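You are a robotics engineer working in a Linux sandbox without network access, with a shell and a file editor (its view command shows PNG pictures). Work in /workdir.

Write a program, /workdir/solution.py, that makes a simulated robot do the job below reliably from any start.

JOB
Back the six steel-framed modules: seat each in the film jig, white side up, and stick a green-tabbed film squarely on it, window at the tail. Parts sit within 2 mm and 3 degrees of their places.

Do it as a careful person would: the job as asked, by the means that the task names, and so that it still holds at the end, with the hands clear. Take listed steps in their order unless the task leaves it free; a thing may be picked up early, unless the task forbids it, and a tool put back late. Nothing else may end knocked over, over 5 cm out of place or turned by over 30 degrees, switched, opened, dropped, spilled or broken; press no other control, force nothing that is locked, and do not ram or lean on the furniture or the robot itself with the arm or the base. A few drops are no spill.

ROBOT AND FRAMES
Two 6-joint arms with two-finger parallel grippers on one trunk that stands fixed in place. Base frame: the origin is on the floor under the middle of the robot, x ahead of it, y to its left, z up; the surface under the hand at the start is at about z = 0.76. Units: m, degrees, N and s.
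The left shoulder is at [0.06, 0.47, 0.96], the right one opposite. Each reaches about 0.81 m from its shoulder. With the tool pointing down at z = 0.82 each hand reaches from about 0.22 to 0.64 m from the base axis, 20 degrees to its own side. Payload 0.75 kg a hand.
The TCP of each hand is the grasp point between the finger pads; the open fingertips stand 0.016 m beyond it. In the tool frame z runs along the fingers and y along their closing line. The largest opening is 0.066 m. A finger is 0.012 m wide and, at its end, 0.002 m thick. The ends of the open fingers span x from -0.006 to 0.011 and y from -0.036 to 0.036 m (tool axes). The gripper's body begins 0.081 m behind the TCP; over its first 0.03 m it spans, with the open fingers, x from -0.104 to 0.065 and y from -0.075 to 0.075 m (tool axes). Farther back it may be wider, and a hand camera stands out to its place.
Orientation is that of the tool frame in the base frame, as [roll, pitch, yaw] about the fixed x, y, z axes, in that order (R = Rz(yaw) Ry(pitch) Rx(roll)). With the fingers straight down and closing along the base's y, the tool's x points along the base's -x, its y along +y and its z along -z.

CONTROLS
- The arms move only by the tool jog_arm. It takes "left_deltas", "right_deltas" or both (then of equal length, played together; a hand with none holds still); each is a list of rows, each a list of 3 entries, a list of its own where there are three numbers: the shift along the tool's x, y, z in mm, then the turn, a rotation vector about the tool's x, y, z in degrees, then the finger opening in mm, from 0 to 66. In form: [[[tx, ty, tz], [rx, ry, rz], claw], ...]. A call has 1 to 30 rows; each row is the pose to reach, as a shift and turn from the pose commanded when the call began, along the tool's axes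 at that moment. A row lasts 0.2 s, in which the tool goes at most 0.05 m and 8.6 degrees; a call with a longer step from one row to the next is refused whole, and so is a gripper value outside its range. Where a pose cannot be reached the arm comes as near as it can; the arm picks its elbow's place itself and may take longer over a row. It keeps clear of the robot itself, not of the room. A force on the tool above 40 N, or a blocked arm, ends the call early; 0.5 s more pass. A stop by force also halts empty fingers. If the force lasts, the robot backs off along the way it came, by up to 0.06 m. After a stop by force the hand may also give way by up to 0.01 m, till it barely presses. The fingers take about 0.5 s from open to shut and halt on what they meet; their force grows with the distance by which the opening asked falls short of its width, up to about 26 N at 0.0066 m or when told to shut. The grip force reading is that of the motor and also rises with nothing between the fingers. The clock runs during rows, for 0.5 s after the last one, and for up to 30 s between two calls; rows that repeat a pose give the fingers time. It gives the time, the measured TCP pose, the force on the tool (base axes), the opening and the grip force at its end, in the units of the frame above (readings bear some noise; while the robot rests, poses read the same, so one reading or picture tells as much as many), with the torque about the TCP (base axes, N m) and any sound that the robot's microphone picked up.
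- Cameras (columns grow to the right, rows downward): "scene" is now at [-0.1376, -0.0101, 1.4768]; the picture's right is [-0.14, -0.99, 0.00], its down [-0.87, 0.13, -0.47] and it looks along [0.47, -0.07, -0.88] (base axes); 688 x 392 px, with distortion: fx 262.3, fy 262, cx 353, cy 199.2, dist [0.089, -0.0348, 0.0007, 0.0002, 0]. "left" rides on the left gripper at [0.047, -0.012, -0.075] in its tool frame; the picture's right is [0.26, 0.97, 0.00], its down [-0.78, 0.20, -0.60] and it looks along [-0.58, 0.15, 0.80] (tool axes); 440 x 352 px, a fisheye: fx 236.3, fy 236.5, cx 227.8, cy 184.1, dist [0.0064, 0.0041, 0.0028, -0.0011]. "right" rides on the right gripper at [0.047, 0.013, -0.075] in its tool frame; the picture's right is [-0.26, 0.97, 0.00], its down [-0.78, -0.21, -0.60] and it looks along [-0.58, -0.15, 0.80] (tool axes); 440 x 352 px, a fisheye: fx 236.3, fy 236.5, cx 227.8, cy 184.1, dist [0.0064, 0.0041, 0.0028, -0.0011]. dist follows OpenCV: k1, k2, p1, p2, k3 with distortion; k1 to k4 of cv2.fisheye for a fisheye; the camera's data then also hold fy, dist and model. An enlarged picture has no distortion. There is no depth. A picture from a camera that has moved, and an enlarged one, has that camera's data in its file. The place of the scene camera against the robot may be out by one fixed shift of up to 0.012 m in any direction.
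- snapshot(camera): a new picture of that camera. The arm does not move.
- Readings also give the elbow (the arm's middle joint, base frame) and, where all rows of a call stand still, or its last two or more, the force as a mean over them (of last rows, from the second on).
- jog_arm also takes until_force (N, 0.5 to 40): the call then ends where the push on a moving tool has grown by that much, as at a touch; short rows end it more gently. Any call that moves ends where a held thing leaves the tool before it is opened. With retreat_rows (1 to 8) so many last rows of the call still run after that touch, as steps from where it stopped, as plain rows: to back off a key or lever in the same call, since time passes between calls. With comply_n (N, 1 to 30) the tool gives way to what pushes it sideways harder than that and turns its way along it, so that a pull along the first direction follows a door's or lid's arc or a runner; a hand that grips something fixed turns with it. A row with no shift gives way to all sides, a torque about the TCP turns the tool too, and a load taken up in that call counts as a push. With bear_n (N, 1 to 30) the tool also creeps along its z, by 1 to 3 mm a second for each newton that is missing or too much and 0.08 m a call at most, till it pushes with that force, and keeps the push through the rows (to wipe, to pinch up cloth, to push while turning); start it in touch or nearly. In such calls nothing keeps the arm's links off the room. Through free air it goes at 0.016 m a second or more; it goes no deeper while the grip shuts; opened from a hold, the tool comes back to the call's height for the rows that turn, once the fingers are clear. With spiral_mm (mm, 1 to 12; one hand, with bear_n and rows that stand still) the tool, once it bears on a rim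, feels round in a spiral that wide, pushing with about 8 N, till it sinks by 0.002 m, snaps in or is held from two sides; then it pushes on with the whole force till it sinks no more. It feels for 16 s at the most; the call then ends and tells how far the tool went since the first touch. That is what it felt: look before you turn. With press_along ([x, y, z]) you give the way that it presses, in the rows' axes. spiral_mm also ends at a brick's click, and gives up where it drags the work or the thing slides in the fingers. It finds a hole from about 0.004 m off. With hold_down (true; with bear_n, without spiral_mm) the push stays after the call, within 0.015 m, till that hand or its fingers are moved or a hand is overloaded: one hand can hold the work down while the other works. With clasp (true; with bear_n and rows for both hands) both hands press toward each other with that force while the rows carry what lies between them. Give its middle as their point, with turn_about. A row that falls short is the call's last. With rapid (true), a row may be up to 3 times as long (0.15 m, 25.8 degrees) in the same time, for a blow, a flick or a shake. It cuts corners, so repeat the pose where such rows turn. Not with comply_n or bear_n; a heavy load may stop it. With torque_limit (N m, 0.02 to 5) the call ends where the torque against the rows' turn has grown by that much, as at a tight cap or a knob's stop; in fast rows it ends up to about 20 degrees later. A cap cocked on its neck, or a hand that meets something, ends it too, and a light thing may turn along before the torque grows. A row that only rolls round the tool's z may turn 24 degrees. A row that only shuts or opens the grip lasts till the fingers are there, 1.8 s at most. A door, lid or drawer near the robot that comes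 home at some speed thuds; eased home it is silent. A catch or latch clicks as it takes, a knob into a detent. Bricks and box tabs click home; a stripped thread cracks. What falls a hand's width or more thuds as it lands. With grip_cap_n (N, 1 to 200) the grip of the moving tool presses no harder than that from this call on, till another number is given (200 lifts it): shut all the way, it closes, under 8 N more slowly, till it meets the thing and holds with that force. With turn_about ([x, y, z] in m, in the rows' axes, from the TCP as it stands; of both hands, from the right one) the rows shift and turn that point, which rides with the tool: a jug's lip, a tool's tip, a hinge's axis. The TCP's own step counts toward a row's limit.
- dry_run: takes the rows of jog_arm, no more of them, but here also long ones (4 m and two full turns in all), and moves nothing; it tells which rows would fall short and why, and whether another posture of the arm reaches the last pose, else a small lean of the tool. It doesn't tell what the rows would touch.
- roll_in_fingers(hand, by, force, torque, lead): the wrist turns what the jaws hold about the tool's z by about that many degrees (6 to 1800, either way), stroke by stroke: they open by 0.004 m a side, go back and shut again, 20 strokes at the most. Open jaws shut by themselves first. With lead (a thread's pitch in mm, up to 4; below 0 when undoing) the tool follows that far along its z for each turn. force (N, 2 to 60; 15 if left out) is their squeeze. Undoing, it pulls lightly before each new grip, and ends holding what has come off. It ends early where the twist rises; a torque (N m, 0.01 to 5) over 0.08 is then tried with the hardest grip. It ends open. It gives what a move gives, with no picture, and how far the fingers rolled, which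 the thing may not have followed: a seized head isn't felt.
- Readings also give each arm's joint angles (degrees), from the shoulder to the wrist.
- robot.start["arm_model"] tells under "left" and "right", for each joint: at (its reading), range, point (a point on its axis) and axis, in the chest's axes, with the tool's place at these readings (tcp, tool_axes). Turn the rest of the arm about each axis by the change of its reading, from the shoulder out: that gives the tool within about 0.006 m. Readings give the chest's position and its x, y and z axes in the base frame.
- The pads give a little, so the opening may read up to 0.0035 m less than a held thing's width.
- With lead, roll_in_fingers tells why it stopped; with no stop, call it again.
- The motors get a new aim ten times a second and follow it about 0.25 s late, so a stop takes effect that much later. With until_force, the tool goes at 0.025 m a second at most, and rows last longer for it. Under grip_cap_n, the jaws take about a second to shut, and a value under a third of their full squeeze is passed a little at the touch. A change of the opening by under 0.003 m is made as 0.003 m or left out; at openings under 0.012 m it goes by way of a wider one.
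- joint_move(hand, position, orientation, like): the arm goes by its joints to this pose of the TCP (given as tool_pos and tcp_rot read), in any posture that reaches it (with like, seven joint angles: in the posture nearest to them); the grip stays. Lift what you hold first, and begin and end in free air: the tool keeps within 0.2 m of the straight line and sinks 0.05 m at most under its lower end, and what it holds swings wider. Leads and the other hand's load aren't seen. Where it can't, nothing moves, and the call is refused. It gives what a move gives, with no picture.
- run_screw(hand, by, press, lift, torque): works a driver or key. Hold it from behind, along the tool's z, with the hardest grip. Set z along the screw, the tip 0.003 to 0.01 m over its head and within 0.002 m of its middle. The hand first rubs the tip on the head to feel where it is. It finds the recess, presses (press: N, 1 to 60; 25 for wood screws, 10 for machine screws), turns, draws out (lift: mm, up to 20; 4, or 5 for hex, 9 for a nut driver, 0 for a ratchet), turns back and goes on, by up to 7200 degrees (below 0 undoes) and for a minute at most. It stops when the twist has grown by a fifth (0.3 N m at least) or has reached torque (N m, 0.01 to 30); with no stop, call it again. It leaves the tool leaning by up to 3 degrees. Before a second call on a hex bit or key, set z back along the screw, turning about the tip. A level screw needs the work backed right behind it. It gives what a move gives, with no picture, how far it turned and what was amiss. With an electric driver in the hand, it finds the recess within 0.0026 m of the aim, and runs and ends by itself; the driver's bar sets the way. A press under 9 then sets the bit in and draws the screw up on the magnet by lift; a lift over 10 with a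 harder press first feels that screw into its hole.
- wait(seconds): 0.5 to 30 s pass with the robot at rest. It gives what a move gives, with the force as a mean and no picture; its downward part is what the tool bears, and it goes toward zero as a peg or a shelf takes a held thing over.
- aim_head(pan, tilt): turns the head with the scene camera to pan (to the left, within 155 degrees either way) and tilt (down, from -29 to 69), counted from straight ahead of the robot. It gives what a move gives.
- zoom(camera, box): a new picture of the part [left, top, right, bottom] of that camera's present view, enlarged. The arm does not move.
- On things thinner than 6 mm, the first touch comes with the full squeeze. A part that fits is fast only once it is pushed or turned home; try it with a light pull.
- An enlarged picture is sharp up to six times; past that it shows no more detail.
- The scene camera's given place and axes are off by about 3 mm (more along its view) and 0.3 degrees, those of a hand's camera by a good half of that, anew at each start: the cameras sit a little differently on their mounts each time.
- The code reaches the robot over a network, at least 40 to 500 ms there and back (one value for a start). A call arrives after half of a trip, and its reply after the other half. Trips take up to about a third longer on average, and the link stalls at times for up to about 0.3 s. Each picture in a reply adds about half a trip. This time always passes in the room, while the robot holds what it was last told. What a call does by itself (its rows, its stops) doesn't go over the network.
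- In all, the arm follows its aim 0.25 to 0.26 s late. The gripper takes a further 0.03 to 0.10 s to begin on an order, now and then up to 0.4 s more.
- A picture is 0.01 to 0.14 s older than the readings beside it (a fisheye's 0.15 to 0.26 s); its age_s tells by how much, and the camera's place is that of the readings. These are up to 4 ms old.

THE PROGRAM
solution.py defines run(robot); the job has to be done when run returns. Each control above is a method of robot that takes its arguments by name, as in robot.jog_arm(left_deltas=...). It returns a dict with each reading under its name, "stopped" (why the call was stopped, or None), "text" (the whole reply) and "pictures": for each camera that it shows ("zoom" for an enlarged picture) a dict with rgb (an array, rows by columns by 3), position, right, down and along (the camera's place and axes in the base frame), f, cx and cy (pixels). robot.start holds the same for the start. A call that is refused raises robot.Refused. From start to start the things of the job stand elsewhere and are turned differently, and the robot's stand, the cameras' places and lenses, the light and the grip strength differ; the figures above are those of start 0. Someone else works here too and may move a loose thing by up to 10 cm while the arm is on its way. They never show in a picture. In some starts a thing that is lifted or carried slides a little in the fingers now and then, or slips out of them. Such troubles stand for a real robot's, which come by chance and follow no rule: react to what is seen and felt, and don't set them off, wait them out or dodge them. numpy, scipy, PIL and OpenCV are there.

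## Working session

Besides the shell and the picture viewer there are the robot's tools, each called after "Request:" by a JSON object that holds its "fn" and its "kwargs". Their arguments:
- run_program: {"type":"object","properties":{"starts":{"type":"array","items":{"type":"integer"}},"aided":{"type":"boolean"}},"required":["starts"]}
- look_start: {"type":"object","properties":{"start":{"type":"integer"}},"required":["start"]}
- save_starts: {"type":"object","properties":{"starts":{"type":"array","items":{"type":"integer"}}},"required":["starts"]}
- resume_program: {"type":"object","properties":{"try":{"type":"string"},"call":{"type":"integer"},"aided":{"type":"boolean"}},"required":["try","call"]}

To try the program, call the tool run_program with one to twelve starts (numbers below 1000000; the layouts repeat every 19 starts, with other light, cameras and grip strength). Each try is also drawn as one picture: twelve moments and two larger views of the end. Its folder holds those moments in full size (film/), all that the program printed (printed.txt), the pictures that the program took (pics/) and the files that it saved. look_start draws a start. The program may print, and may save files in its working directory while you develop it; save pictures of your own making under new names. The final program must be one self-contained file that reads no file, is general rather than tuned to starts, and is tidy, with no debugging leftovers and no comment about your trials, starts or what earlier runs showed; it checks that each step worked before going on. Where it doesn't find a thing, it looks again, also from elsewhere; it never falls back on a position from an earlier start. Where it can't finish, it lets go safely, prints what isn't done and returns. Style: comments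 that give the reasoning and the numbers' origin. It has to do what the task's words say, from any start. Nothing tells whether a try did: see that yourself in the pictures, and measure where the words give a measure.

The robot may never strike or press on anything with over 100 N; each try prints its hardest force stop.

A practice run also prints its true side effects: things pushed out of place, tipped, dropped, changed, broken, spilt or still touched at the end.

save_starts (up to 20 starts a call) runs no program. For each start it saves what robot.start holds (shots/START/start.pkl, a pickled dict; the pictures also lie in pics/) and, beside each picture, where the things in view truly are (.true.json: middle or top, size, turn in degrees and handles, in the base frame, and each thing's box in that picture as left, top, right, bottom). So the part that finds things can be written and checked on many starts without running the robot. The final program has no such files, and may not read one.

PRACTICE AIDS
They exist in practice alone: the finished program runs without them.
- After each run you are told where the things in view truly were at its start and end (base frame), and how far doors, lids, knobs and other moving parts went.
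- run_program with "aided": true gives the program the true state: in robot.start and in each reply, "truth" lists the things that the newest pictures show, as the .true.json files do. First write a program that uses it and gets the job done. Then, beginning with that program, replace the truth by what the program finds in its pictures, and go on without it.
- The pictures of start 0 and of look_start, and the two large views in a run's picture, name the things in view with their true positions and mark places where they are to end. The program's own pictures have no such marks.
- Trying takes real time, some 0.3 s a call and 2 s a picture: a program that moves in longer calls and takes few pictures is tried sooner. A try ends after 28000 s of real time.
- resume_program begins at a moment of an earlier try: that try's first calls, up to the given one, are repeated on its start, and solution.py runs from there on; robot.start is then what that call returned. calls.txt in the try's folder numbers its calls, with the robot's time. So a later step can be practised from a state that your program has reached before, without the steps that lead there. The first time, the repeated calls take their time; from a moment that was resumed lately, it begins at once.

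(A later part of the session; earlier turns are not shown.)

View /workdir/v/all.png

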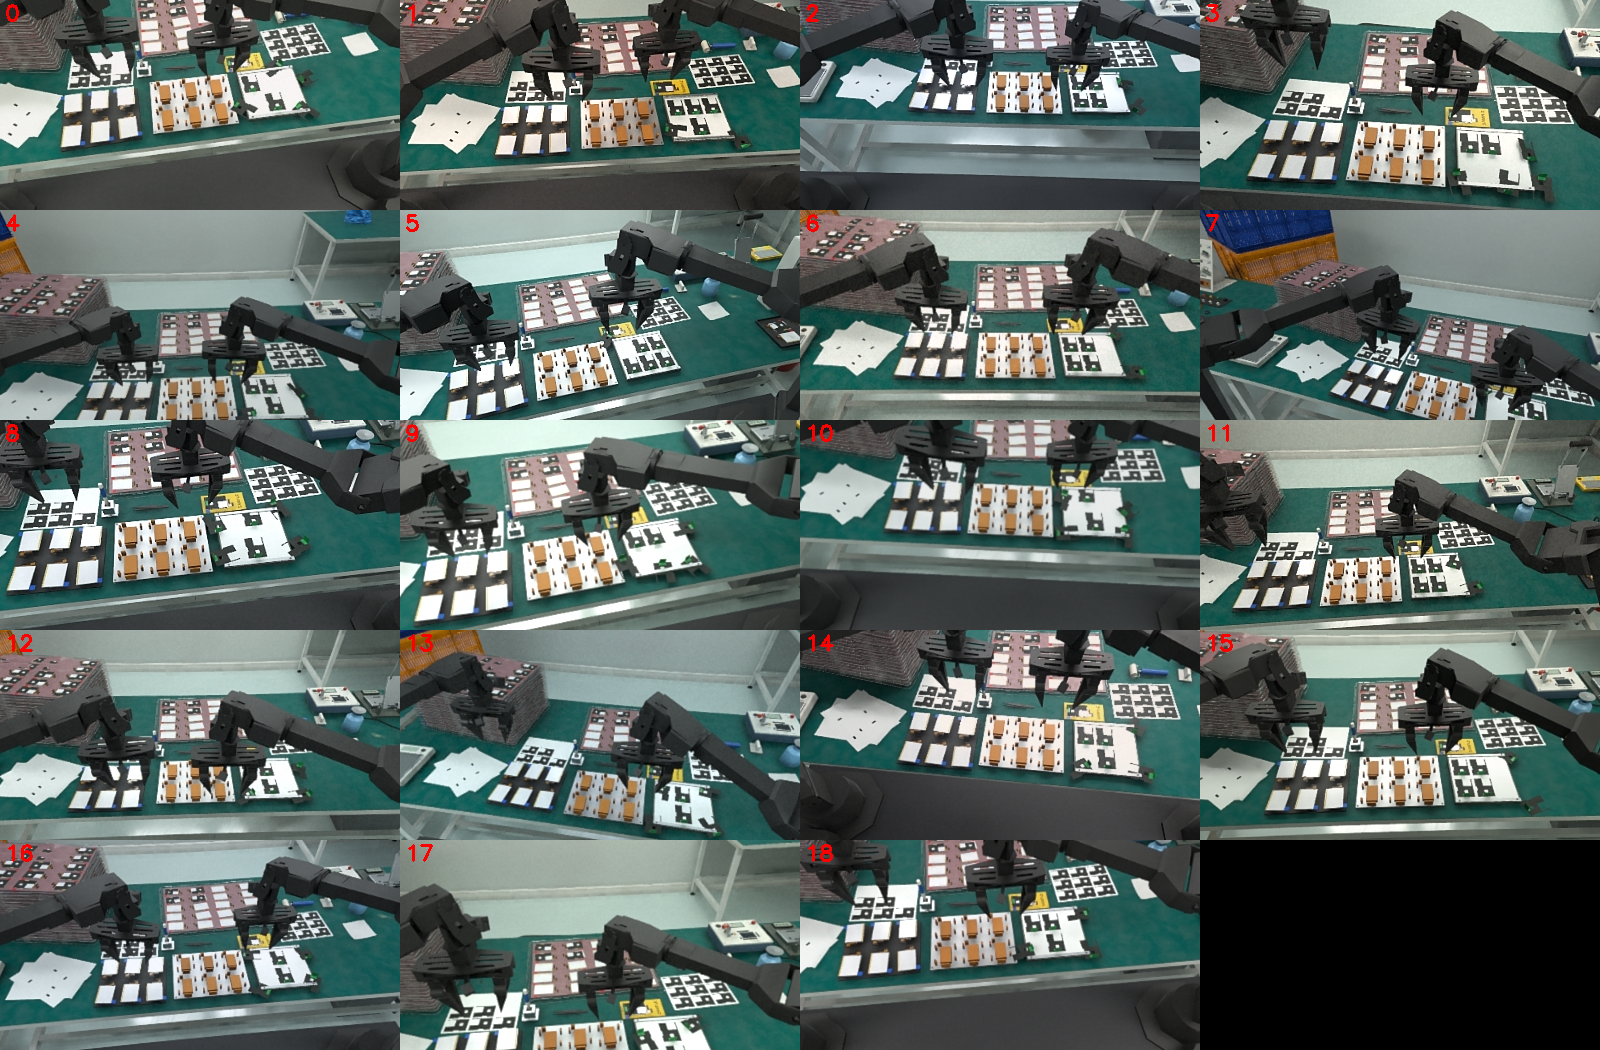

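View /workdir/runs/002_start1/pics/000_scene.png

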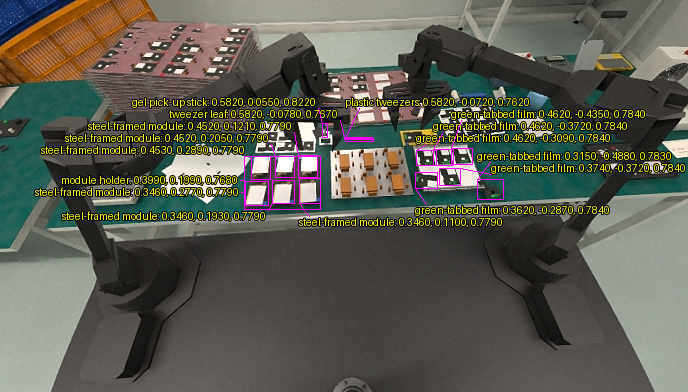

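```bash
cd /workdir; python3 -c "
import json
names=set()
for s in range(19):
    T={}
    for c in ['scene','left','right']:
        for t in json.load(open(f'shots/{s}/pics/000_{c}.true.json'))['things']:
            T[(t['name'],tuple(t['centre']))]=t
            names.add((t['name'],str(t.get('size'))))
    tw=[t for k,t in T.items() if k[0]=='plastic tweezers']
    ho=[t for k,t in T.items() if k[0]=='module holder']
    print('---',s, tw[0]['centre'] if tw else None, ho[0]['centre'],ho[0]['yaw'])
    if s<9: continue
    for k in sorted(T):
        t=T[k]
        if 'film' not in k[0]: continue
        print('  ',k[0][:14],t['centre'],t.get('yaw'),t.get('tilt'),t.get('foot_top_z'), t['size'] if s<2 else '')
print(names)
"
python3 -c "
import pickle
for s in range(19):
    d=pickle.load(open(f'/workdir/shots/{s}/start.pkl','rb'))
    p=d['pictures']
    print(s,d['left_tool_pos'],d['right_tool_pos'],d['head pan, tilt'],p['scene']['position'],p['scene']['f'],p['scene']['rgb'].shape,p['left']['f'],p['left']['cx'],p['left']['cy'],p['left']['rgb'].shape,p['right']['f'])
"
```

```text
--- 0 [0.582, -0.022, 0.762] [0.4, 0.25, 0.768] -88.0
--- 1 [0.582, -0.072, 0.762] [0.399, 0.199, 0.768] -90.0
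--- 2 [0.732, -0.022, 0.762] [0.564, 0.252, 0.768] -92.0
--- 3 [0.532, 0.078, 0.762] [0.351, 0.339, 0.768] -88.0
--- 4 None [0.454, 0.284, 0.768] -93.0
--- 5 None [0.451, 0.246, 0.768] -86.0
--- 6 None [0.462, 0.245, 0.768] -92.0
--- 7 None [0.498, 0.383, 0.768] -92.0
--- 8 None [0.412, 0.337, 0.768] -91.0
--- 9 None [0.45, 0.247, 0.768] -92.0
   fresh backing  [0.611, 0.185, 0.761] 88.0 0 [0.76, 0.761] 
   fresh backing  [0.614, 0.257, 0.761] 88.0 0 [0.76, 0.761] 
   green-tabbed f [0.366, -0.401, 0.783] -154.0 1 [0.773, 0.793] 
   green-tabbed f [0.367, -0.306, 0.783] 171.0 1 [0.773, 0.793] 
   green-tabbed f [0.408, -0.205, 0.784] -172.0 1 [0.774, 0.795] 
   green-tabbed f [0.512, -0.322, 0.784] 0.0 0 [0.774, 0.793] 
   green-tabbed f [0.512, -0.259, 0.784] 0.0 0 [0.774, 0.793] 
   green-tabbed f [0.521, -0.421, 0.784] 94.0 1 [0.773, 0.794] 
--- 10 [0.632, 0.028, 0.762] [0.458, 0.287, 0.768] -88.0
   fresh backing  [0.642, -0.356, 0.761] 93.0 0 [0.76, 0.761] 
   green-tabbed f [0.366, -0.356, 0.783] 171.0 1 [0.773, 0.793] 
   green-tabbed f [0.376, -0.182, 0.783] -84.0 1 [0.773, 0.794] 
   green-tabbed f [0.424, -0.272, 0.784] 0.0 0 [0.774, 0.793] 
   green-tabbed f [0.477, -0.389, 0.78] -45.0 14 [0.76, 0.8] 
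   green-tabbed f [0.506, -0.17, 0.784] 161.0 0 [0.774, 0.793] 
   green-tabbed f [0.54, -0.255, 0.784] -3.0 0 [0.774, 0.794] 
--- 11 [0.632, 0.128, 0.762] [0.468, 0.392, 0.768] -90.0
   green-tabbed f [0.394, -0.285, 0.784] 107.0 1 [0.774, 0.794] 
   green-tabbed f [0.424, -0.172, 0.784] 0.0 0 [0.774, 0.793] 
   green-tabbed f [0.424, -0.109, 0.784] 0.0 0 [0.774, 0.793] 
   green-tabbed f [0.512, -0.172, 0.784] 0.0 0 [0.774, 0.793] 
   green-tabbed f [0.512, -0.109, 0.784] 0.0 0 [0.774, 0.793] 
   green-tabbed f [0.526, -0.253, 0.784] -28.0 0 [0.774, 0.793] 
--- 12 None [0.543, 0.309, 0.768] -90.0
   green-tabbed f [0.476, -0.368, 0.784] 103.0 0 [0.774, 0.794] 
   green-tabbed f [0.481, -0.174, 0.783] 116.0 1 [0.774, 0.793] 
   green-tabbed f [0.524, -0.272, 0.784] 0.0 0 [0.774, 0.793] 
   green-tabbed f [0.604, -0.404, 0.777] 165.0 13 [0.76, 0.794] 
   green-tabbed f [0.612, -0.272, 0.784] 0.0 0 [0.774, 0.793] 
   green-tabbed f [0.612, -0.209, 0.784] 0.0 0 [0.774, 0.793] 
--- 13 None [0.466, 0.403, 0.768] -91.0
   fresh backing  [0.614, 0.407, 0.761] 88.0 0 [0.76, 0.761] 
   fresh backing  [0.616, 0.479, 0.761] 88.0 0 [0.76, 0.761] 
   green-tabbed f [0.368, -0.072, 0.783] 2.0 1 [0.773, 0.793] 
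   green-tabbed f [0.391, -0.258, 0.784] 26.0 1 [0.774, 0.794] 
   green-tabbed f [0.424, -0.172, 0.784] 0.0 0 [0.774, 0.793] 
   green-tabbed f [0.51, -0.099, 0.784] 174.0 0 [0.774, 0.793] 
   green-tabbed f [0.512, -0.172, 0.784] 0.0 0 [0.774, 0.793] 
   green-tabbed f [0.538, -0.27, 0.784] -101.0 1 [0.774, 0.793] 
--- 14 None [0.346, 0.28, 0.768] -90.0
   fresh backing  [0.511, 0.235, 0.761] 88.0 0 [0.76, 0.761] 
   green-tabbed f [0.28, -0.184, 0.784] 120.0 1 [0.774, 0.794] 
   green-tabbed f [0.282, -0.371, 0.784] 75.0 1 [0.774, 0.795] 
   green-tabbed f [0.324, -0.272, 0.784] 0.0 0 [0.774, 0.793] 
   green-tabbed f [0.412, -0.272, 0.784] 0.0 0 [0.774, 0.793] 
   green-tabbed f [0.412, -0.209, 0.784] 0.0 0 [0.774, 0.793] 
   green-tabbed f [0.467, -0.384, 0.783] -29.0 1 [0.773, 0.793] 
--- 15 None [0.456, 0.29, 0.768] -89.0
   fresh backing  [0.611, 0.235, 0.761] 88.0 0 [0.76, 0.761] 
   fresh backing  [0.614, 0.307, 0.761] 88.0 0 [0.76, 0.761] 
   green-tabbed f [0.361, -0.417, 0.769] -70.0 0 [0.76, 0.779] 
   green-tabbed f [0.424, -0.272, 0.784] 0.0 0 [0.774, 0.793] 
   green-tabbed f [0.424, -0.209, 0.784] 0.0 0 [0.774, 0.793] 
   green-tabbed f [0.512, -0.272, 0.784] 0.0 0 [0.774, 0.793] 
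   green-tabbed f [0.512, -0.209, 0.784] 0.0 0 [0.774, 0.793] 
   green-tabbed f [0.565, -0.377, 0.783] 44.0 1 [0.773, 0.794] 
--- 16 None [0.46, 0.186, 0.768] -92.0
   fresh backing  [0.611, 0.135, 0.761] 88.0 0 [0.76, 0.761] 
   fresh backing  [0.614, 0.207, 0.761] 88.0 0 [0.76, 0.761] 
   green-tabbed f [0.371, -0.269, 0.783] 57.0 1 [0.773, 0.794] 
   green-tabbed f [0.378, -0.457, 0.783] 149.0 1 [0.773, 0.794] 
   green-tabbed f [0.424, -0.372, 0.784] 0.0 0 [0.774, 0.793] 
   green-tabbed f [0.512, -0.372, 0.784] 0.0 0 [0.774, 0.793] 
   green-tabbed f [0.529, -0.479, 0.784] 11.0 1 [0.774, 0.794] 
   green-tabbed f [0.539, -0.274, 0.784] -94.0 1 [0.774, 0.795] 
--- 17 [0.582, 0.028, 0.762] [0.412, 0.293, 0.768] -88.0
   green-tabbed f [0.325, -0.179, 0.784] -107.0 1 [0.774, 0.794] 
   green-tabbed f [0.33, -0.378, 0.783] -42.0 1 [0.773, 0.794] 
   green-tabbed f [0.374, -0.272, 0.784] 0.0 0 [0.774, 0.793] 
   green-tabbed f [0.432, -0.19, 0.784] -168.0 0 [0.774, 0.793] 
   green-tabbed f [0.462, -0.272, 0.784] 0.0 0 [0.774, 0.793] 
   green-tabbed f [0.487, -0.359, 0.784] -65.0 1 [0.774, 0.795] 
--- 18 None [0.408, 0.345, 0.768] -88.0
   fresh backing  [0.561, 0.285, 0.761] 88.0 0 [0.76, 0.761] 
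   green-tabbed f [0.339, -0.33, 0.784] 4.0 1 [0.773, 0.794] 
   green-tabbed f [0.351, -0.108, 0.783] 102.0 1 [0.773, 0.794] 
   green-tabbed f [0.374, -0.222, 0.784] 0.0 0 [0.774, 0.793] 
   green-tabbed f [0.462, -0.222, 0.784] 0.0 0 [0.774, 0.793] 
   green-tabbed f [0.462, -0.159, 0.784] 0.0 0 [0.774, 0.793] 
   green-tabbed f [0.487, -0.317, 0.784] 92.0 0 [0.774, 0.794] 
{('green-tabbed film', '[0.073, 0.054, 0.019]'), ('gel pick-up stick', '[0.012, 0.012, 0.108]'), ('tweezer leaf', 'None'), ('module holder', '[0.244, 0.208, 0.017]'), ('plastic tweezers', '[0.115, 0.011, 0.004]'), ('fresh backing film', '[0.065, 0.048, 0.0]'), ('picker stand', '[0.052, 0.052, 0.034]'), ('steel-framed module', '[0.094, 0.067, 0.003]')}
0 [0.3283, 0.1295, 1.0349] [0.33, -0.1233, 0.9995] [-8.3, 61.9] [-0.1376 -0.0101  1.4768] 262.3 (392, 688, 3) 236.3 227.8 184.1 (352, 440, 3) 236.3
1 [0.2838, 0.0498, 1.0597] [0.3734, -0.185, 1.0176] [-3.4, 58.9] [-0.133  -0.0044  1.4806] 251.4 (392, 688, 3) 236.3 227.8 184.1 (352, 440, 3) 236.3
2 [0.3314, 0.1214, 1.0433] [0.3876, -0.1534, 0.9777] [1.8, 58.3] [-0.1322  0.0024  1.4813] 253.3 (392, 688, 3) 236.3 227.8 184.1 (352, 440, 3) 236.3
3 [0.3667, 0.25, 1.0844] [0.3502, -0.0372, 0.9768] [4.3, 55.2] [-0.1285  0.0059  1.4854] 293.7 (392, 688, 3) 236.3 227.8 184.1 (352, 440, 3) 236.3
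4 [0.3811, 0.1686, 0.9781] [0.3412, -0.0881, 1.02] [-2.8, 43.2] [-0.1156 -0.0043  1.5034] 252.5 (392, 688, 3) 236.3 227.8 184.1 (352, 440, 3) 236.3
5 [0.3238, 0.1407, 1.0253] [0.309, -0.1711, 1.091] [-14.0, 49.3] [-0.1241 -0.0208  1.494 ] 256.8 (392, 688, 3) 236.3 227.8 184.1 (352, 440, 3) 236.3
6 [0.3197, 0.1505, 1.0514] [0.3091, -0.1714, 1.0672] [0.4, 52.2] [-1.2470e-01  7.0000e-04  1.4897e+00] 252.6 (392, 688, 3) 236.3 227.8 184.1 (352, 440, 3) 236.3
7 [0.3475, 0.233, 1.0925] [0.3473, -0.0607, 1.0057] [18.6, 41.3] [-0.1188  0.0297  1.5064] 249.4 (392, 688, 3) 236.3 227.8 184.1 (352, 440, 3) 236.3
8 [0.397, 0.2428, 1.0144] [0.3497, -0.0455, 1.0154] [-7.5, 57.8] [-0.1321 -0.0099  1.482 ] 300.5 (392, 688, 3) 236.3 227.8 184.1 (352, 440, 3) 236.3
9 [0.3806, 0.1699, 0.9783] [0.333, -0.1154, 1.0015] [-12.4, 52.4] [-0.1268 -0.0176  1.4895] 312.1 (392, 688, 3) 236.3 227.8 184.1 (352, 440, 3) 236.3
10 [0.2603, 0.1268, 1.0754] [0.3859, -0.1567, 0.9777] [2.9, 62.7] [-0.1381  0.0035  1.4759] 267.3 (392, 688, 3) 236.3 227.8 184.1 (352, 440, 3) 236.3
11 [0.3236, 0.3081, 1.1052] [0.3488, -0.0494, 1.0135] [-4.1, 49.4] [-0.1218 -0.0061  1.4939] 252.5 (392, 688, 3) 236.3 227.8 184.1 (352, 440, 3) 236.3
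12 [0.3156, 0.1589, 1.0507] [0.2807, -0.0645, 1.0512] [-1.7, 46.6] [-0.1188 -0.0026  1.4981] 266.7 (392, 688, 3) 236.3 227.8 184.1 (352, 440, 3) 236.3
13 [0.4053, 0.4188, 1.0481] [0.2889, -0.0039, 1.0485] [10.1, 47.6] [-0.121   0.0152  1.4966] 252.0 (392, 688, 3) 236.3 227.8 184.1 (352, 440, 3) 236.3
14 [0.3153, 0.1589, 1.0444] [0.2797, -0.071, 1.0662] [6.0, 63.3] [-0.1393  0.0072  1.4751] 251.5 (392, 688, 3) 236.3 227.8 184.1 (352, 440, 3) 236.3
15 [0.353, 0.2241, 1.0421] [0.3439, -0.0749, 1.0381] [-1.8, 50.7] [-0.1231 -0.0025  1.4919] 282.4 (392, 688, 3) 236.3 227.8 184.1 (352, 440, 3) 236.3
16 [0.3312, 0.1228, 1.0163] [0.3583, -0.2143, 1.0064] [-5.7, 54.0] [-0.1272 -0.0079  1.4872] 249.3 (392, 688, 3) 236.3 227.8 184.1 (352, 440, 3) 236.3
17 [0.3074, 0.1753, 1.0968] [0.3443, -0.0754, 1.0101] [-6.1, 43.1] [-0.116  -0.0098  1.5035] 308.1 (392, 688, 3) 236.3 227.8 184.1 (352, 440, 3) 236.3
18 [0.3355, 0.249, 1.0466] [0.2841, -0.0469, 1.0386] [-5.5, 63.1] [-0.1388 -0.0066  1.4754] 263.2 (392, 688, 3) 236.3 227.8 184.1 (352, 440, 3) 236.3
```

```bash
cd /workdir; mkdir -p dev; cat > dev/base.py <<'EOF'
import numpy as np, cv2, pickle, time
from scipy.spatial.transform import Rotation as Rot
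DOWN=np.diag([-1.,1.,-1.])
def Rz(a): return Rot.from_euler('z',a,degrees=True).as_matrix()
def Ry(a): return Rot.from_euler('y',a,degrees=True).as_matrix()
def Rx(a): return Rot.from_euler('x',a,degrees=True).as_matrix()
LOG=[]
def brief(r,h):
    return f"t={r['time_s']} {h} p={r[h+'_tool_pos']} r={r[h+'_tcp_rot']} F={r[h+'_force']} w={r[h+'_gripper_width']} g={r[h+'_grip_force']} j={r[h+'_joint angles']} stop={r['stopped']}"
class Arm:
    def __init__(s,robot,h):
        s.robot=robot; s.h=h; s.r=robot.start
        s.p,s.R=s.pose(); s.claw=66.
    def pose(s):
        return np.array(s.r[s.h+'_tool_pos']),Rot.from_euler('xyz',s.r[s.h+'_tcp_rot'],degrees=True).as_matrix()
    def go(s,p=None,R=None,claw=None,step=0.03,rstep=7,hold=0,**kw):
        p=s.p if p is None else np.array(p,float); R=s.R if R is None else R
        if claw is not None: s.claw=float(claw)
        d=s.R.T@(p-s.p); rv=Rot.from_matrix(s.R.T@R).as_rotvec(degrees=True)
        n=int(max(1,np.ceil(np.linalg.norm(d)/step),np.ceil(np.linalg.norm(rv)/rstep)))
        assert n+hold<=30,n
        rows=[[list(d*1000*min(k,n)/n),list(rv*min(k,n)/n),s.claw] for k in range(1,n+1+hold)]
        s.r=s.robot.jog_arm(**{s.h+'_deltas':rows},**kw)
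        s.p,s.R=p,R
        print('go',np.round(p,4),brief(s.r,s.h))
        return s.r
def keep(name,r):
    LOG.append((name,r)); pickle.dump(LOG,open('log.pkl','wb'))
EOF
cat dev/base.py > solution.py; cat >> solution.py <<'EOF'
def run(robot):
    L=Arm(robot,'left'); R=Arm(robot,'right')
    r=L.go([0.33,0.42,1.02],DOWN); print(r['text']); print(r.keys(), r['pictures'].keys())
    R.go([0.25,-0.55,1.02],DOWN)
    keep('s',robot.snapshot(camera='scene'))
    for b in [[200,125,305,205],[290,120,395,200],[370,100,475,180],[365,95,425,130],[270,85,350,135]]:
        r=robot.zoom(camera='scene',box=b); keep('z',r)
    print(r['text']); print({k:v for k,v in r['pictures']['zoom'].items() if k!='rgb'}, r['pictures']['zoom']['rgb'].shape)
    r=L.go([0.36,0.24,0.87],DOWN); keep('l',r)
    keep('z',robot.zoom(camera='left',box=[120,20,340,200]))
    r=L.go([0.36,0.24,0.87],Ry(35)@DOWN); keep('l',r)
    keep('z',robot.zoom(camera='left',box=[120,20,340,200]))
    L.go([0.33,0.42,1.02],DOWN)
    R.go([0.38,-0.32,0.95],DOWN)
    r=R.go([0.38,-0.32,0.86],DOWN); keep('r',r)
    keep('z',robot.zoom(camera='right',box=[120,20,340,200]))
    r=R.go([0.56,-0.22,0.85],DOWN); keep('r',r)
    keep('z',robot.zoom(camera='right',box=[120,20,340,200]))
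    r=R.go([0.38,-0.09,0.87],DOWN); keep('r',r)
    keep('z',robot.zoom(camera='right',box=[120,20,340,200]))
    r=R.go(claw=0,hold=3); keep('r',r)
    keep('z',robot.zoom(camera='right',box=[160,80,280,200]))
EOF
```

```text
(no output)
```

Request:
{"fn": "run_program", "kwargs": {"starts": [0], "aided": true}}

```text
start 0: the program ran to its end; ended at 29 s after 22 calls; force stops 0; side effects: none; picture: runs/003_start0/film.png
truly, at the start (base frame, m): steel-framed module middle [0.344, 0.325, 0.779], turned -1.0 degrees; green-tabbed film middle [0.361, -0.214, 0.783], turned -136.0 degrees; steel-framed module middle [0.347, 0.241, 0.779], turned 0.0 degrees; green-tabbed film middle [0.374, -0.322, 0.784], turned 0.0 degrees; steel-framed module middle [0.351, 0.158, 0.779], turned 5.0 degrees; green-tabbed film middle [0.318, -0.408, 0.784], turned -146.0 degrees; steel-framed module middle [0.45, 0.342, 0.779], turned -177.0 degrees; green-tabbed film middle [0.462, -0.259, 0.784], turned 0.0 degrees; steel-framed module middle [0.453, 0.258, 0.779], turned 179.0 degrees; green-tabbed film middle [0.519, -0.352, 0.784], turned 118.0 degrees; steel-framed module middle [0.457, 0.174, 0.779], turned -178.0 degrees; green-tabbed film middle [0.463, -0.463, 0.777], turned -65.0 degrees; module holder middle [0.4, 0.25, 0.768], turned -88.0 degrees; gel pick-up stick middle [0.582, 0.105, 0.822], turned 90.0 degrees; tweezer leaf middle [0.582, -0.028, 0.767], turned to 5.0 degrees (shut 5.0, open 0.0); plastic tweezers middle [0.582, -0.022, 0.762], turned 90.0 degrees
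truly, at the end (base frame, m): steel-framed module middle [0.344, 0.325, 0.779], turned -1.0 degrees; green-tabbed film middle [0.361, -0.214, 0.783], turned -136.0 degrees; steel-framed module middle [0.347, 0.241, 0.779], turned 0.0 degrees; green-tabbed film middle [0.374, -0.322, 0.784], turned 0.0 degrees; steel-framed module middle [0.351, 0.158, 0.779], turned 5.0 degrees; green-tabbed film middle [0.318, -0.408, 0.784], turned -146.0 degrees; steel-framed module middle [0.45, 0.342, 0.779], turned -177.0 degrees; green-tabbed film middle [0.462, -0.259, 0.784], turned 0.0 degrees; steel-framed module middle [0.453, 0.258, 0.779], turned 179.0 degrees; green-tabbed film middle [0.519, -0.352, 0.784], turned 118.0 degrees; steel-framed module middle [0.457, 0.174, 0.779], turned -178.0 degrees; green-tabbed film middle [0.463, -0.463, 0.777], turned -65.0 degrees; tweezer leaf middle [0.582, -0.028, 0.767], turned to 5.0 degrees (shut 5.0, open 0.0); plastic tweezers middle [0.582, -0.022, 0.762], turned 90.0 degrees; gel pick-up stick middle [0.582, 0.105, 0.822], turned 90.0 degrees; picker stand middle [0.582, 0.105, 0.777], turned 90.0 degrees
truly, parts that move: tweezer leaf turns from 5 (shut) to 0 (open) degrees: 5 at the start, 5 to 5 on the way, 5 at the end
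about the tool's z of: [180.0, -160.0]
chest position: [-0.0, -0.0001, 0.9602]
chest axes: [[1.0, 0.0, 0.0], [0.0, 1.0, 0.0], [0.0, 0.0, 1.0]]
head pan, tilt: [-8.3, 61.9]
dict_keys(['stopped', 'text', 'time_s', 'left_tool_pos', 'left_tcp_rot', 'left_force', 'left_wrist_torque', 'left_gripper_width', 'left_grip_force', 'left_joint angles', 'left_elbow', 'right_tool_pos', 'right_tcp_rot', 'right_force', 'right_wrist_torque', 'right_gripper_width', 'right_grip_force', 'right_joint angles', 'right_elbow', "left joints allow a turn about the tool's z of", 'chest position', 'chest axes', 'head pan, tilt', 'truth', 'pictures']) dict_keys([])
go [ 0.25 -0.55  1.02] t=6.5 right p=[0.2473, -0.548, 1.0161] r=[179.0, -0.3, -179.9] F=[-4.6, 1.9, -4.9] w=0.066 g=0.1 j=[-23.4, -28.9, 0.0, 125.7, 0.8, 83.9, -23.6] stop=None
7.90 times; it has an f, cx and cy of its own
{'position': array([-0.1376, -0.0101,  1.4768]), 'right': array([-0.1445, -0.9895,  0.    ]), 'down': array([-0.8728,  0.1275, -0.4711]), 'along': array([ 0.4661, -0.0681, -0.8821]), 'f': 2071.1, 'cx': 679.4, 'cy': 889.7, 'age_s': 0.023} (389, 688, 3)
go [0.36 0.24 0.87] t=11.4 left p=[0.3566, 0.2416, 0.8718] r=[-179.8, -0.2, 179.9] F=[-6.5, 3.9, 0.9] w=0.066 g=0.0 j=[37.4, 13.0, 0.0, 110.9, 0.4, 56.2, 37.1] stop=None
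go [0.36 0.24 0.87] t=13.5 left p=[0.3584, 0.2398, 0.8719] r=[-179.9, -34.6, 179.7] F=[-9.6, 5.0, 1.0] w=0.066 g=0.1 j=[29.2, 32.1, 0.0, 87.0, 16.1, 91.9, 25.0] stop=None
go [0.33 0.42 1.02] t=16.3 left p=[0.3311, 0.4186, 1.0189] r=[-179.2, -0.5, -179.7] F=[7.0, -1.4, 3.7] w=0.066 g=0.0 j=[10.1, -14.8, 0.0, 113.7, 0.9, 81.5, 10.2] stop=None
go [ 0.38 -0.32  0.95] t=19.1 right p=[0.3765, -0.3212, 0.9493] r=[179.6, -0.4, 179.9] F=[-6.6, -3.3, -0.9] w=0.066 g=0.1 j=[24.9, 2.2, 0.0, 109.1, 0.6, 69.1, 24.8] stop=None
go [ 0.38 -0.32  0.86] t=20.5 right p=[0.3822, -0.3186, 0.865] r=[179.3, 0.4, 179.7] F=[2.2, 0.2, 3.4] w=0.066 g=0.0 j=[24.9, 10.5, 0.0, 116.3, 0.6, 52.6, 24.8] stop=None
go [ 0.56 -0.22  0.85] t=23.1 right p=[0.5584, -0.2208, 0.85] r=[179.6, -0.4, 179.9] F=[-13.1, -6.5, 0.0] w=0.066 g=0.0 j=[26.4, 48.7, 0.0, 53.5, 0.5, 78.0, 26.4] stop=None
go [ 0.38 -0.09  0.87] t=25.9 right p=[0.3791, -0.0901, 0.8618] r=[-179.3, -0.7, -179.9] F=[9.5, 12.1, -2.1] w=0.066 g=0.0 j=[49.9, 35.0, 0.0, 76.5, 0.1, 69.5, 49.7] stop=None
go [ 0.38 -0.09  0.87] t=28.2 right p=[0.3797, -0.0905, 0.8614] r=[-179.3, -0.6, 179.9] F=[5.0, 6.4, -3.5] w=0.0 g=18.1 j=[49.8, 34.9, 0.0, 76.7, 0.1, 69.3, 49.9] stop=None
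```

```bash
cd /workdir; ls -R runs/003_start0 | head -70; cat runs/003_start0/calls.txt; head -40 runs/003_start0/printed.txt
```

```text
runs/003_start0:
calls.txt
film
film.png
log.pkl
pics
printed.txt
solution.py

runs/003_start0/film:
00_0s.png
01_7s.png
02_7s.png
03_7s.png
04_7s.png
05_14s.png
06_14s.png
07_19s.png
08_19s.png
09_26s.png
10_26s.png
11_29s.png

runs/003_start0/pics:
000_left.json
000_left.png
000_right.json
000_right.png
000_scene.json
000_scene.png
004_scene.json
004_scene.png
005_zoom.json
005_zoom.png
006_zoom.json
006_zoom.png
007_zoom.json
007_zoom.png
008_zoom.json
008_zoom.png
009_zoom.json
009_zoom.png
011_zoom.json
011_zoom.png
014_zoom.json
014_zoom.png
019_zoom.json
019_zoom.png
021_zoom.json
021_zoom.png
024_zoom.json
024_zoom.png
026_zoom.json
026_zoom.png
1 2.8 s jog_arm
2 6.5 s jog_arm
3 6.8 s snapshot
4 7.2 s zoom
5 7.6 s zoom
6 8.0 s zoom
7 8.4 s zoom
8 8.8 s zoom
9 11.4 s jog_arm
10 11.6 s zoom
11 13.5 s jog_arm
12 13.8 s zoom
13 16.3 s jog_arm
14 19.1 s jog_arm
15 20.5 s jog_arm
16 20.8 s zoom
17 23.1 s jog_arm
18 23.3 s zoom
19 25.9 s jog_arm
20 26.1 s zoom
21 28.2 s jog_arm
22 28.5 s zoom
go [0.33 0.42 1.02] t=2.8 left p=[0.3304, 0.4194, 1.0184] r=[-179.7, -0.5, 179.9] F=[8.0, -1.8, 2.7] w=0.066 g=0.1 j=[10.3, -14.9, 0.0, 113.9, 0.4, 81.5, 10.1] stop=None
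time_s: 2.8
left_tool_pos: [0.3304, 0.4194, 1.0184]
left_tcp_rot: [-179.7, -0.5, 179.9]
left_force: [8.0, -1.8, 2.7]
left_wrist_torque: [0.14, 0.16, 0.0]
left_gripper_width: 0.066
left_grip_force: 0.1
left_joint angles: [10.3, -14.9, 0.0, 113.9, 0.4, 81.5, 10.1]
left_elbow: [0.0409, 0.4739, 1.265]
right_tool_pos: [0.33, -0.1233, 0.9996]
right_tcp_rot: [-179.3, -0.6, -179.8]
right_force: [-1.0, -1.2, -0.5]
right_wrist_torque: [0.03, -0.13, -0.03]
right_gripper_width: 0.066
right_grip_force: 0.1
right_joint angles: [52.1, 17.0, 0.0, 78.8, 0.1, 85.2, 51.9]
right_elbow: [0.149, -0.356, 1.2299]
left joints allow a turn about the tool's z of: [180.0, -160.0]
chest position: [-0.0, -0.0001, 0.9602]
chest axes: [[1.0, 0.0, 0.0], [0.0, 1.0, 0.0], [0.0, 0.0, 1.0]]
head pan, tilt: [-8.3, 61.9]
dict_keys(['stopped', 'text', 'time_s', 'left_tool_pos', 'left_tcp_rot', 'left_force', 'left_wrist_torque', 'left_gripper_width', 'left_grip_force', 'left_joint angles', 'left_elbow', 'right_tool_pos', 'right_tcp_rot', 'right_force', 'right_wrist_torque', 'right_gripper_width', 'right_grip_force', 'right_joint angles', 'right_elbow', "left joints allow a turn about the tool's z of", 'chest position', 'chest axes', 'head pan, tilt', 'truth', 'pictures']) dict_keys([])
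go [ 0.25 -0.55  1.02] t=6.5 right p=[0.2473, -0.548, 1.0161] r=[179.0, -0.3, -179.9] F=[-4.6, 1.9, -4.9] w=0.066 g=0.1 j=[-23.4, -28.9, 0.0, 125.7, 0.8, 83.9, -23.6] stop=None
7.90 times; it has an f, cx and cy of its own
{'position': array([-0.1376, -0.0101,  1.4768]), 'right': array([-0.1445, -0.9895,  0.    ]), 'down': array([-0.8728,  0.1275, -0.4711]), 'along': array([ 0.4661, -0.0681, -0.8821]), 'f': 2071.1, 'cx': 679.4, 'cy': 889.7, 'age_s': 0.023} (389, 688, 3)
go [0.36 0.24 0.87] t=11.4 left p=[0.3566, 0.2416, 0.8718] r=[-179.8, -0.2, 179.9] F=[-6.5, 3.9, 0.9] w=0.066 g=0.0 j=[37.4, 13.0, 0.0, 110.9, 0.4, 56.2, 37.1] stop=None
go [0.36 0.24 0.87] t=13.5 left p=[0.3584, 0.2398, 0.8719] r=[-179.9, -34.6, 179.7] F=[-9.6, 5.0, 1.0] w=0.066 g=0.1 j=[29.2, 32.1, 0.0, 87.0, 16.1, 91.9, 25.0] stop=None
go [0.33 0.42 1.02] t=16.3 left p=[0.3311, 0.4186, 1.0189] r=[-179.2, -0.5, -179.7] F=[7.0, -1.4, 3.7] w=0.066 g=0.0 j=[10.1, -14.8, 0.0, 113.7, 0.9, 81.5, 10.2] stop=None
go [ 0.38 -0.32  0.95] t=19.1 right p=[0.3765, -0.3212, 0.9493] r=[179.6, -0.4, 179.9] F=[-6.6, -3.3, -0.9] w=0.066 g=0.1 j=[24.9, 2.2, 0.0, 109.1, 0.6, 69.1, 24.8] stop=None
go [ 0.38 -0.32  0.86] t=20.5 right p=[0.3822, -0.3186, 0.865] r=[179.3, 0.4, 179.7] F=[2.2, 0.2, 3.4] w=0.066 g=0.0 j=[24.9, 10.5, 0.0, 116.3, 0.6, 52.6, 24.8] stop=None
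go [ 0.56 -0.22  0.85] t=23.1 right p=[0.5584, -0.2208, 0.85] r=[179.6, -0.4, 179.9] F=[-13.1, -6.5, 0.0] w=0.066 g=0.0 j=[26.4, 48.7, 0.0, 53.5, 0.5, 78.0, 26.4] stop=None
go [ 0.38 -0.09  0.87] t=25.9 right p=[0.3791, -0.0901, 0.8618] r=[-179.3, -0.7, -179.9] F=[9.5, 12.1, -2.1] w=0.066 g=0.0 j=[49.9, 35.0, 0.0, 76.5, 0.1, 69.5, 49.7] stop=None
go [ 0.38 -0.09  0.87] t=28.2 right p=[0.3797, -0.0905, 0.8614] r=[-179.3, -0.6, 179.9] F=[5.0, 6.4, -3.5] w=0.0 g=18.1 j=[49.8, 34.9, 0.0, 76.7, 0.1, 69.3, 49.9] stop=None
```

View /workdir/runs/003_start0/film.png

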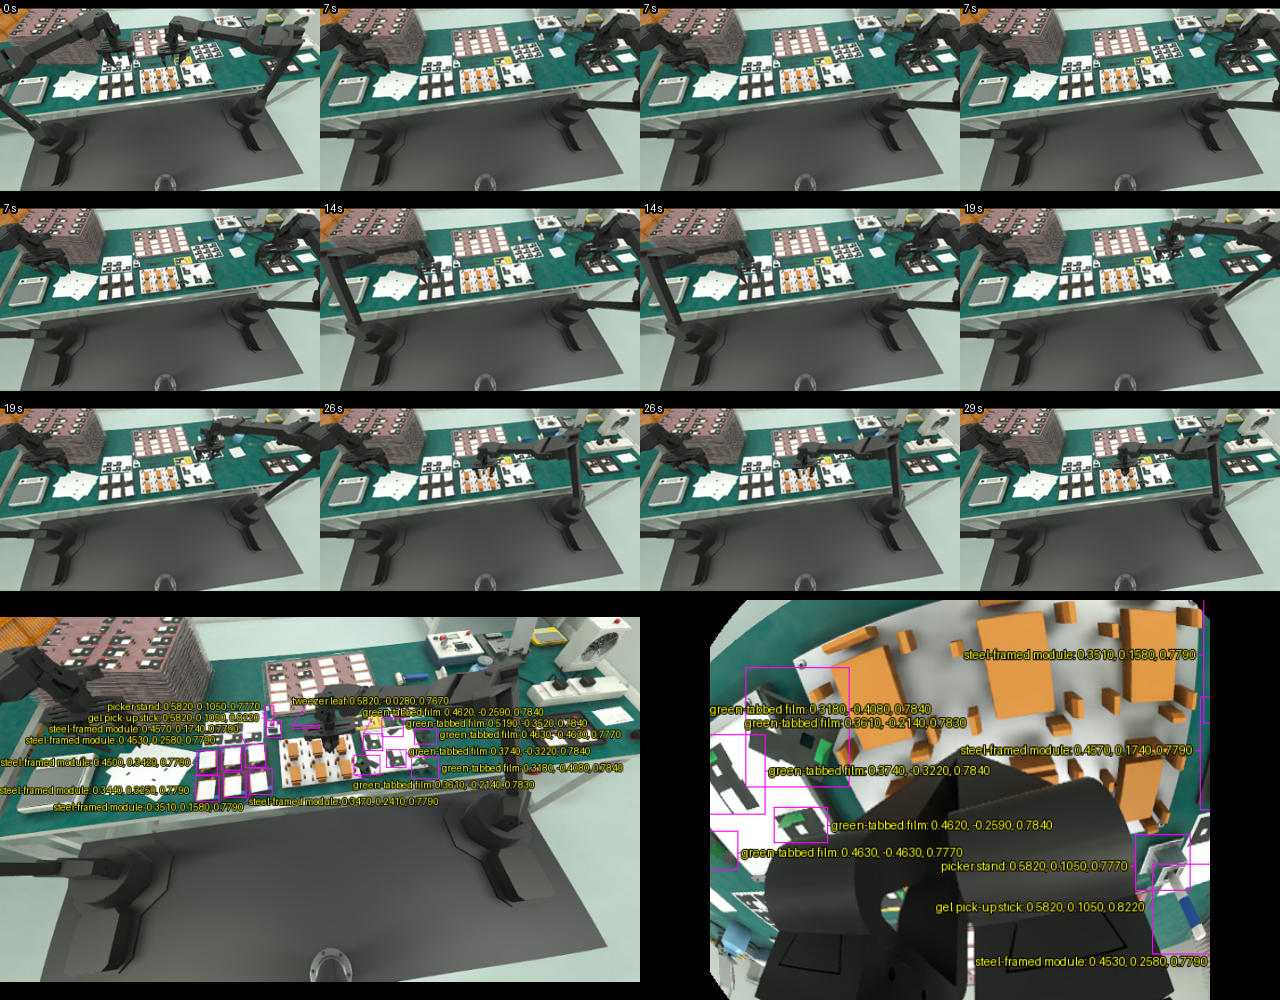

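```bash
cd /workdir; cat > dev/mont.py <<'EOF'
import sys,cv2,numpy as np
def mont(files,out,cols=2,w=688,label=True):
    ims=[]
    for f in files:
        im=cv2.imread(f) if isinstance(f,str) else f.copy()
        s=w/im.shape[1]; im=cv2.resize(im,None,fx=s,fy=s,interpolation=cv2.INTER_CUBIC if s>1 else cv2.INTER_AREA)
        if label and isinstance(f,str): cv2.putText(im,f.split('/')[-1][:-4],(4,16),0,0.5,(255,0,255),1)
        ims.append(im)
    h=max(i.shape[0] for i in ims)
    ims=[cv2.copyMakeBorder(i,0,h-i.shape[0],0,w-i.shape[1],0) for i in ims]
    while len(ims)%cols: ims.append(ims[0]*0)
    cv2.imwrite(out,np.vstack([np.hstack(ims[i:i+cols]) for i in range(0,len(ims),cols)]))
if __name__=='__main__':
    mont(sys.argv[4:],sys.argv[1],int(sys.argv[2]),int(sys.argv[3]))
EOF
P=runs/003_start0/pics; python3 dev/mont.py v/a.png 2 900 $P/00[5-9]_zoom.png;  python3 dev/mont.py v/b.png 3 600 $P/0[12]*_zoom.png; cat $P/011_zoom.json; python3 -c "
import cv2;print(cv2.imread('$P/011_zoom.png').shape,cv2.imread('$P/026_zoom.png').shape)"
```

```text
{"position": [0.3097, 0.2298, 0.9468], "right": [-0.2564, 0.9665, -0.0034], "down": [0.7768, 0.2082, 0.5944], "along": [0.5751, 0.1498, -0.8042], "f": 361.3, "cx": 214.4, "cy": 371.3, "age_s": 0.225}(440, 440, 3) (440, 440, 3)
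```

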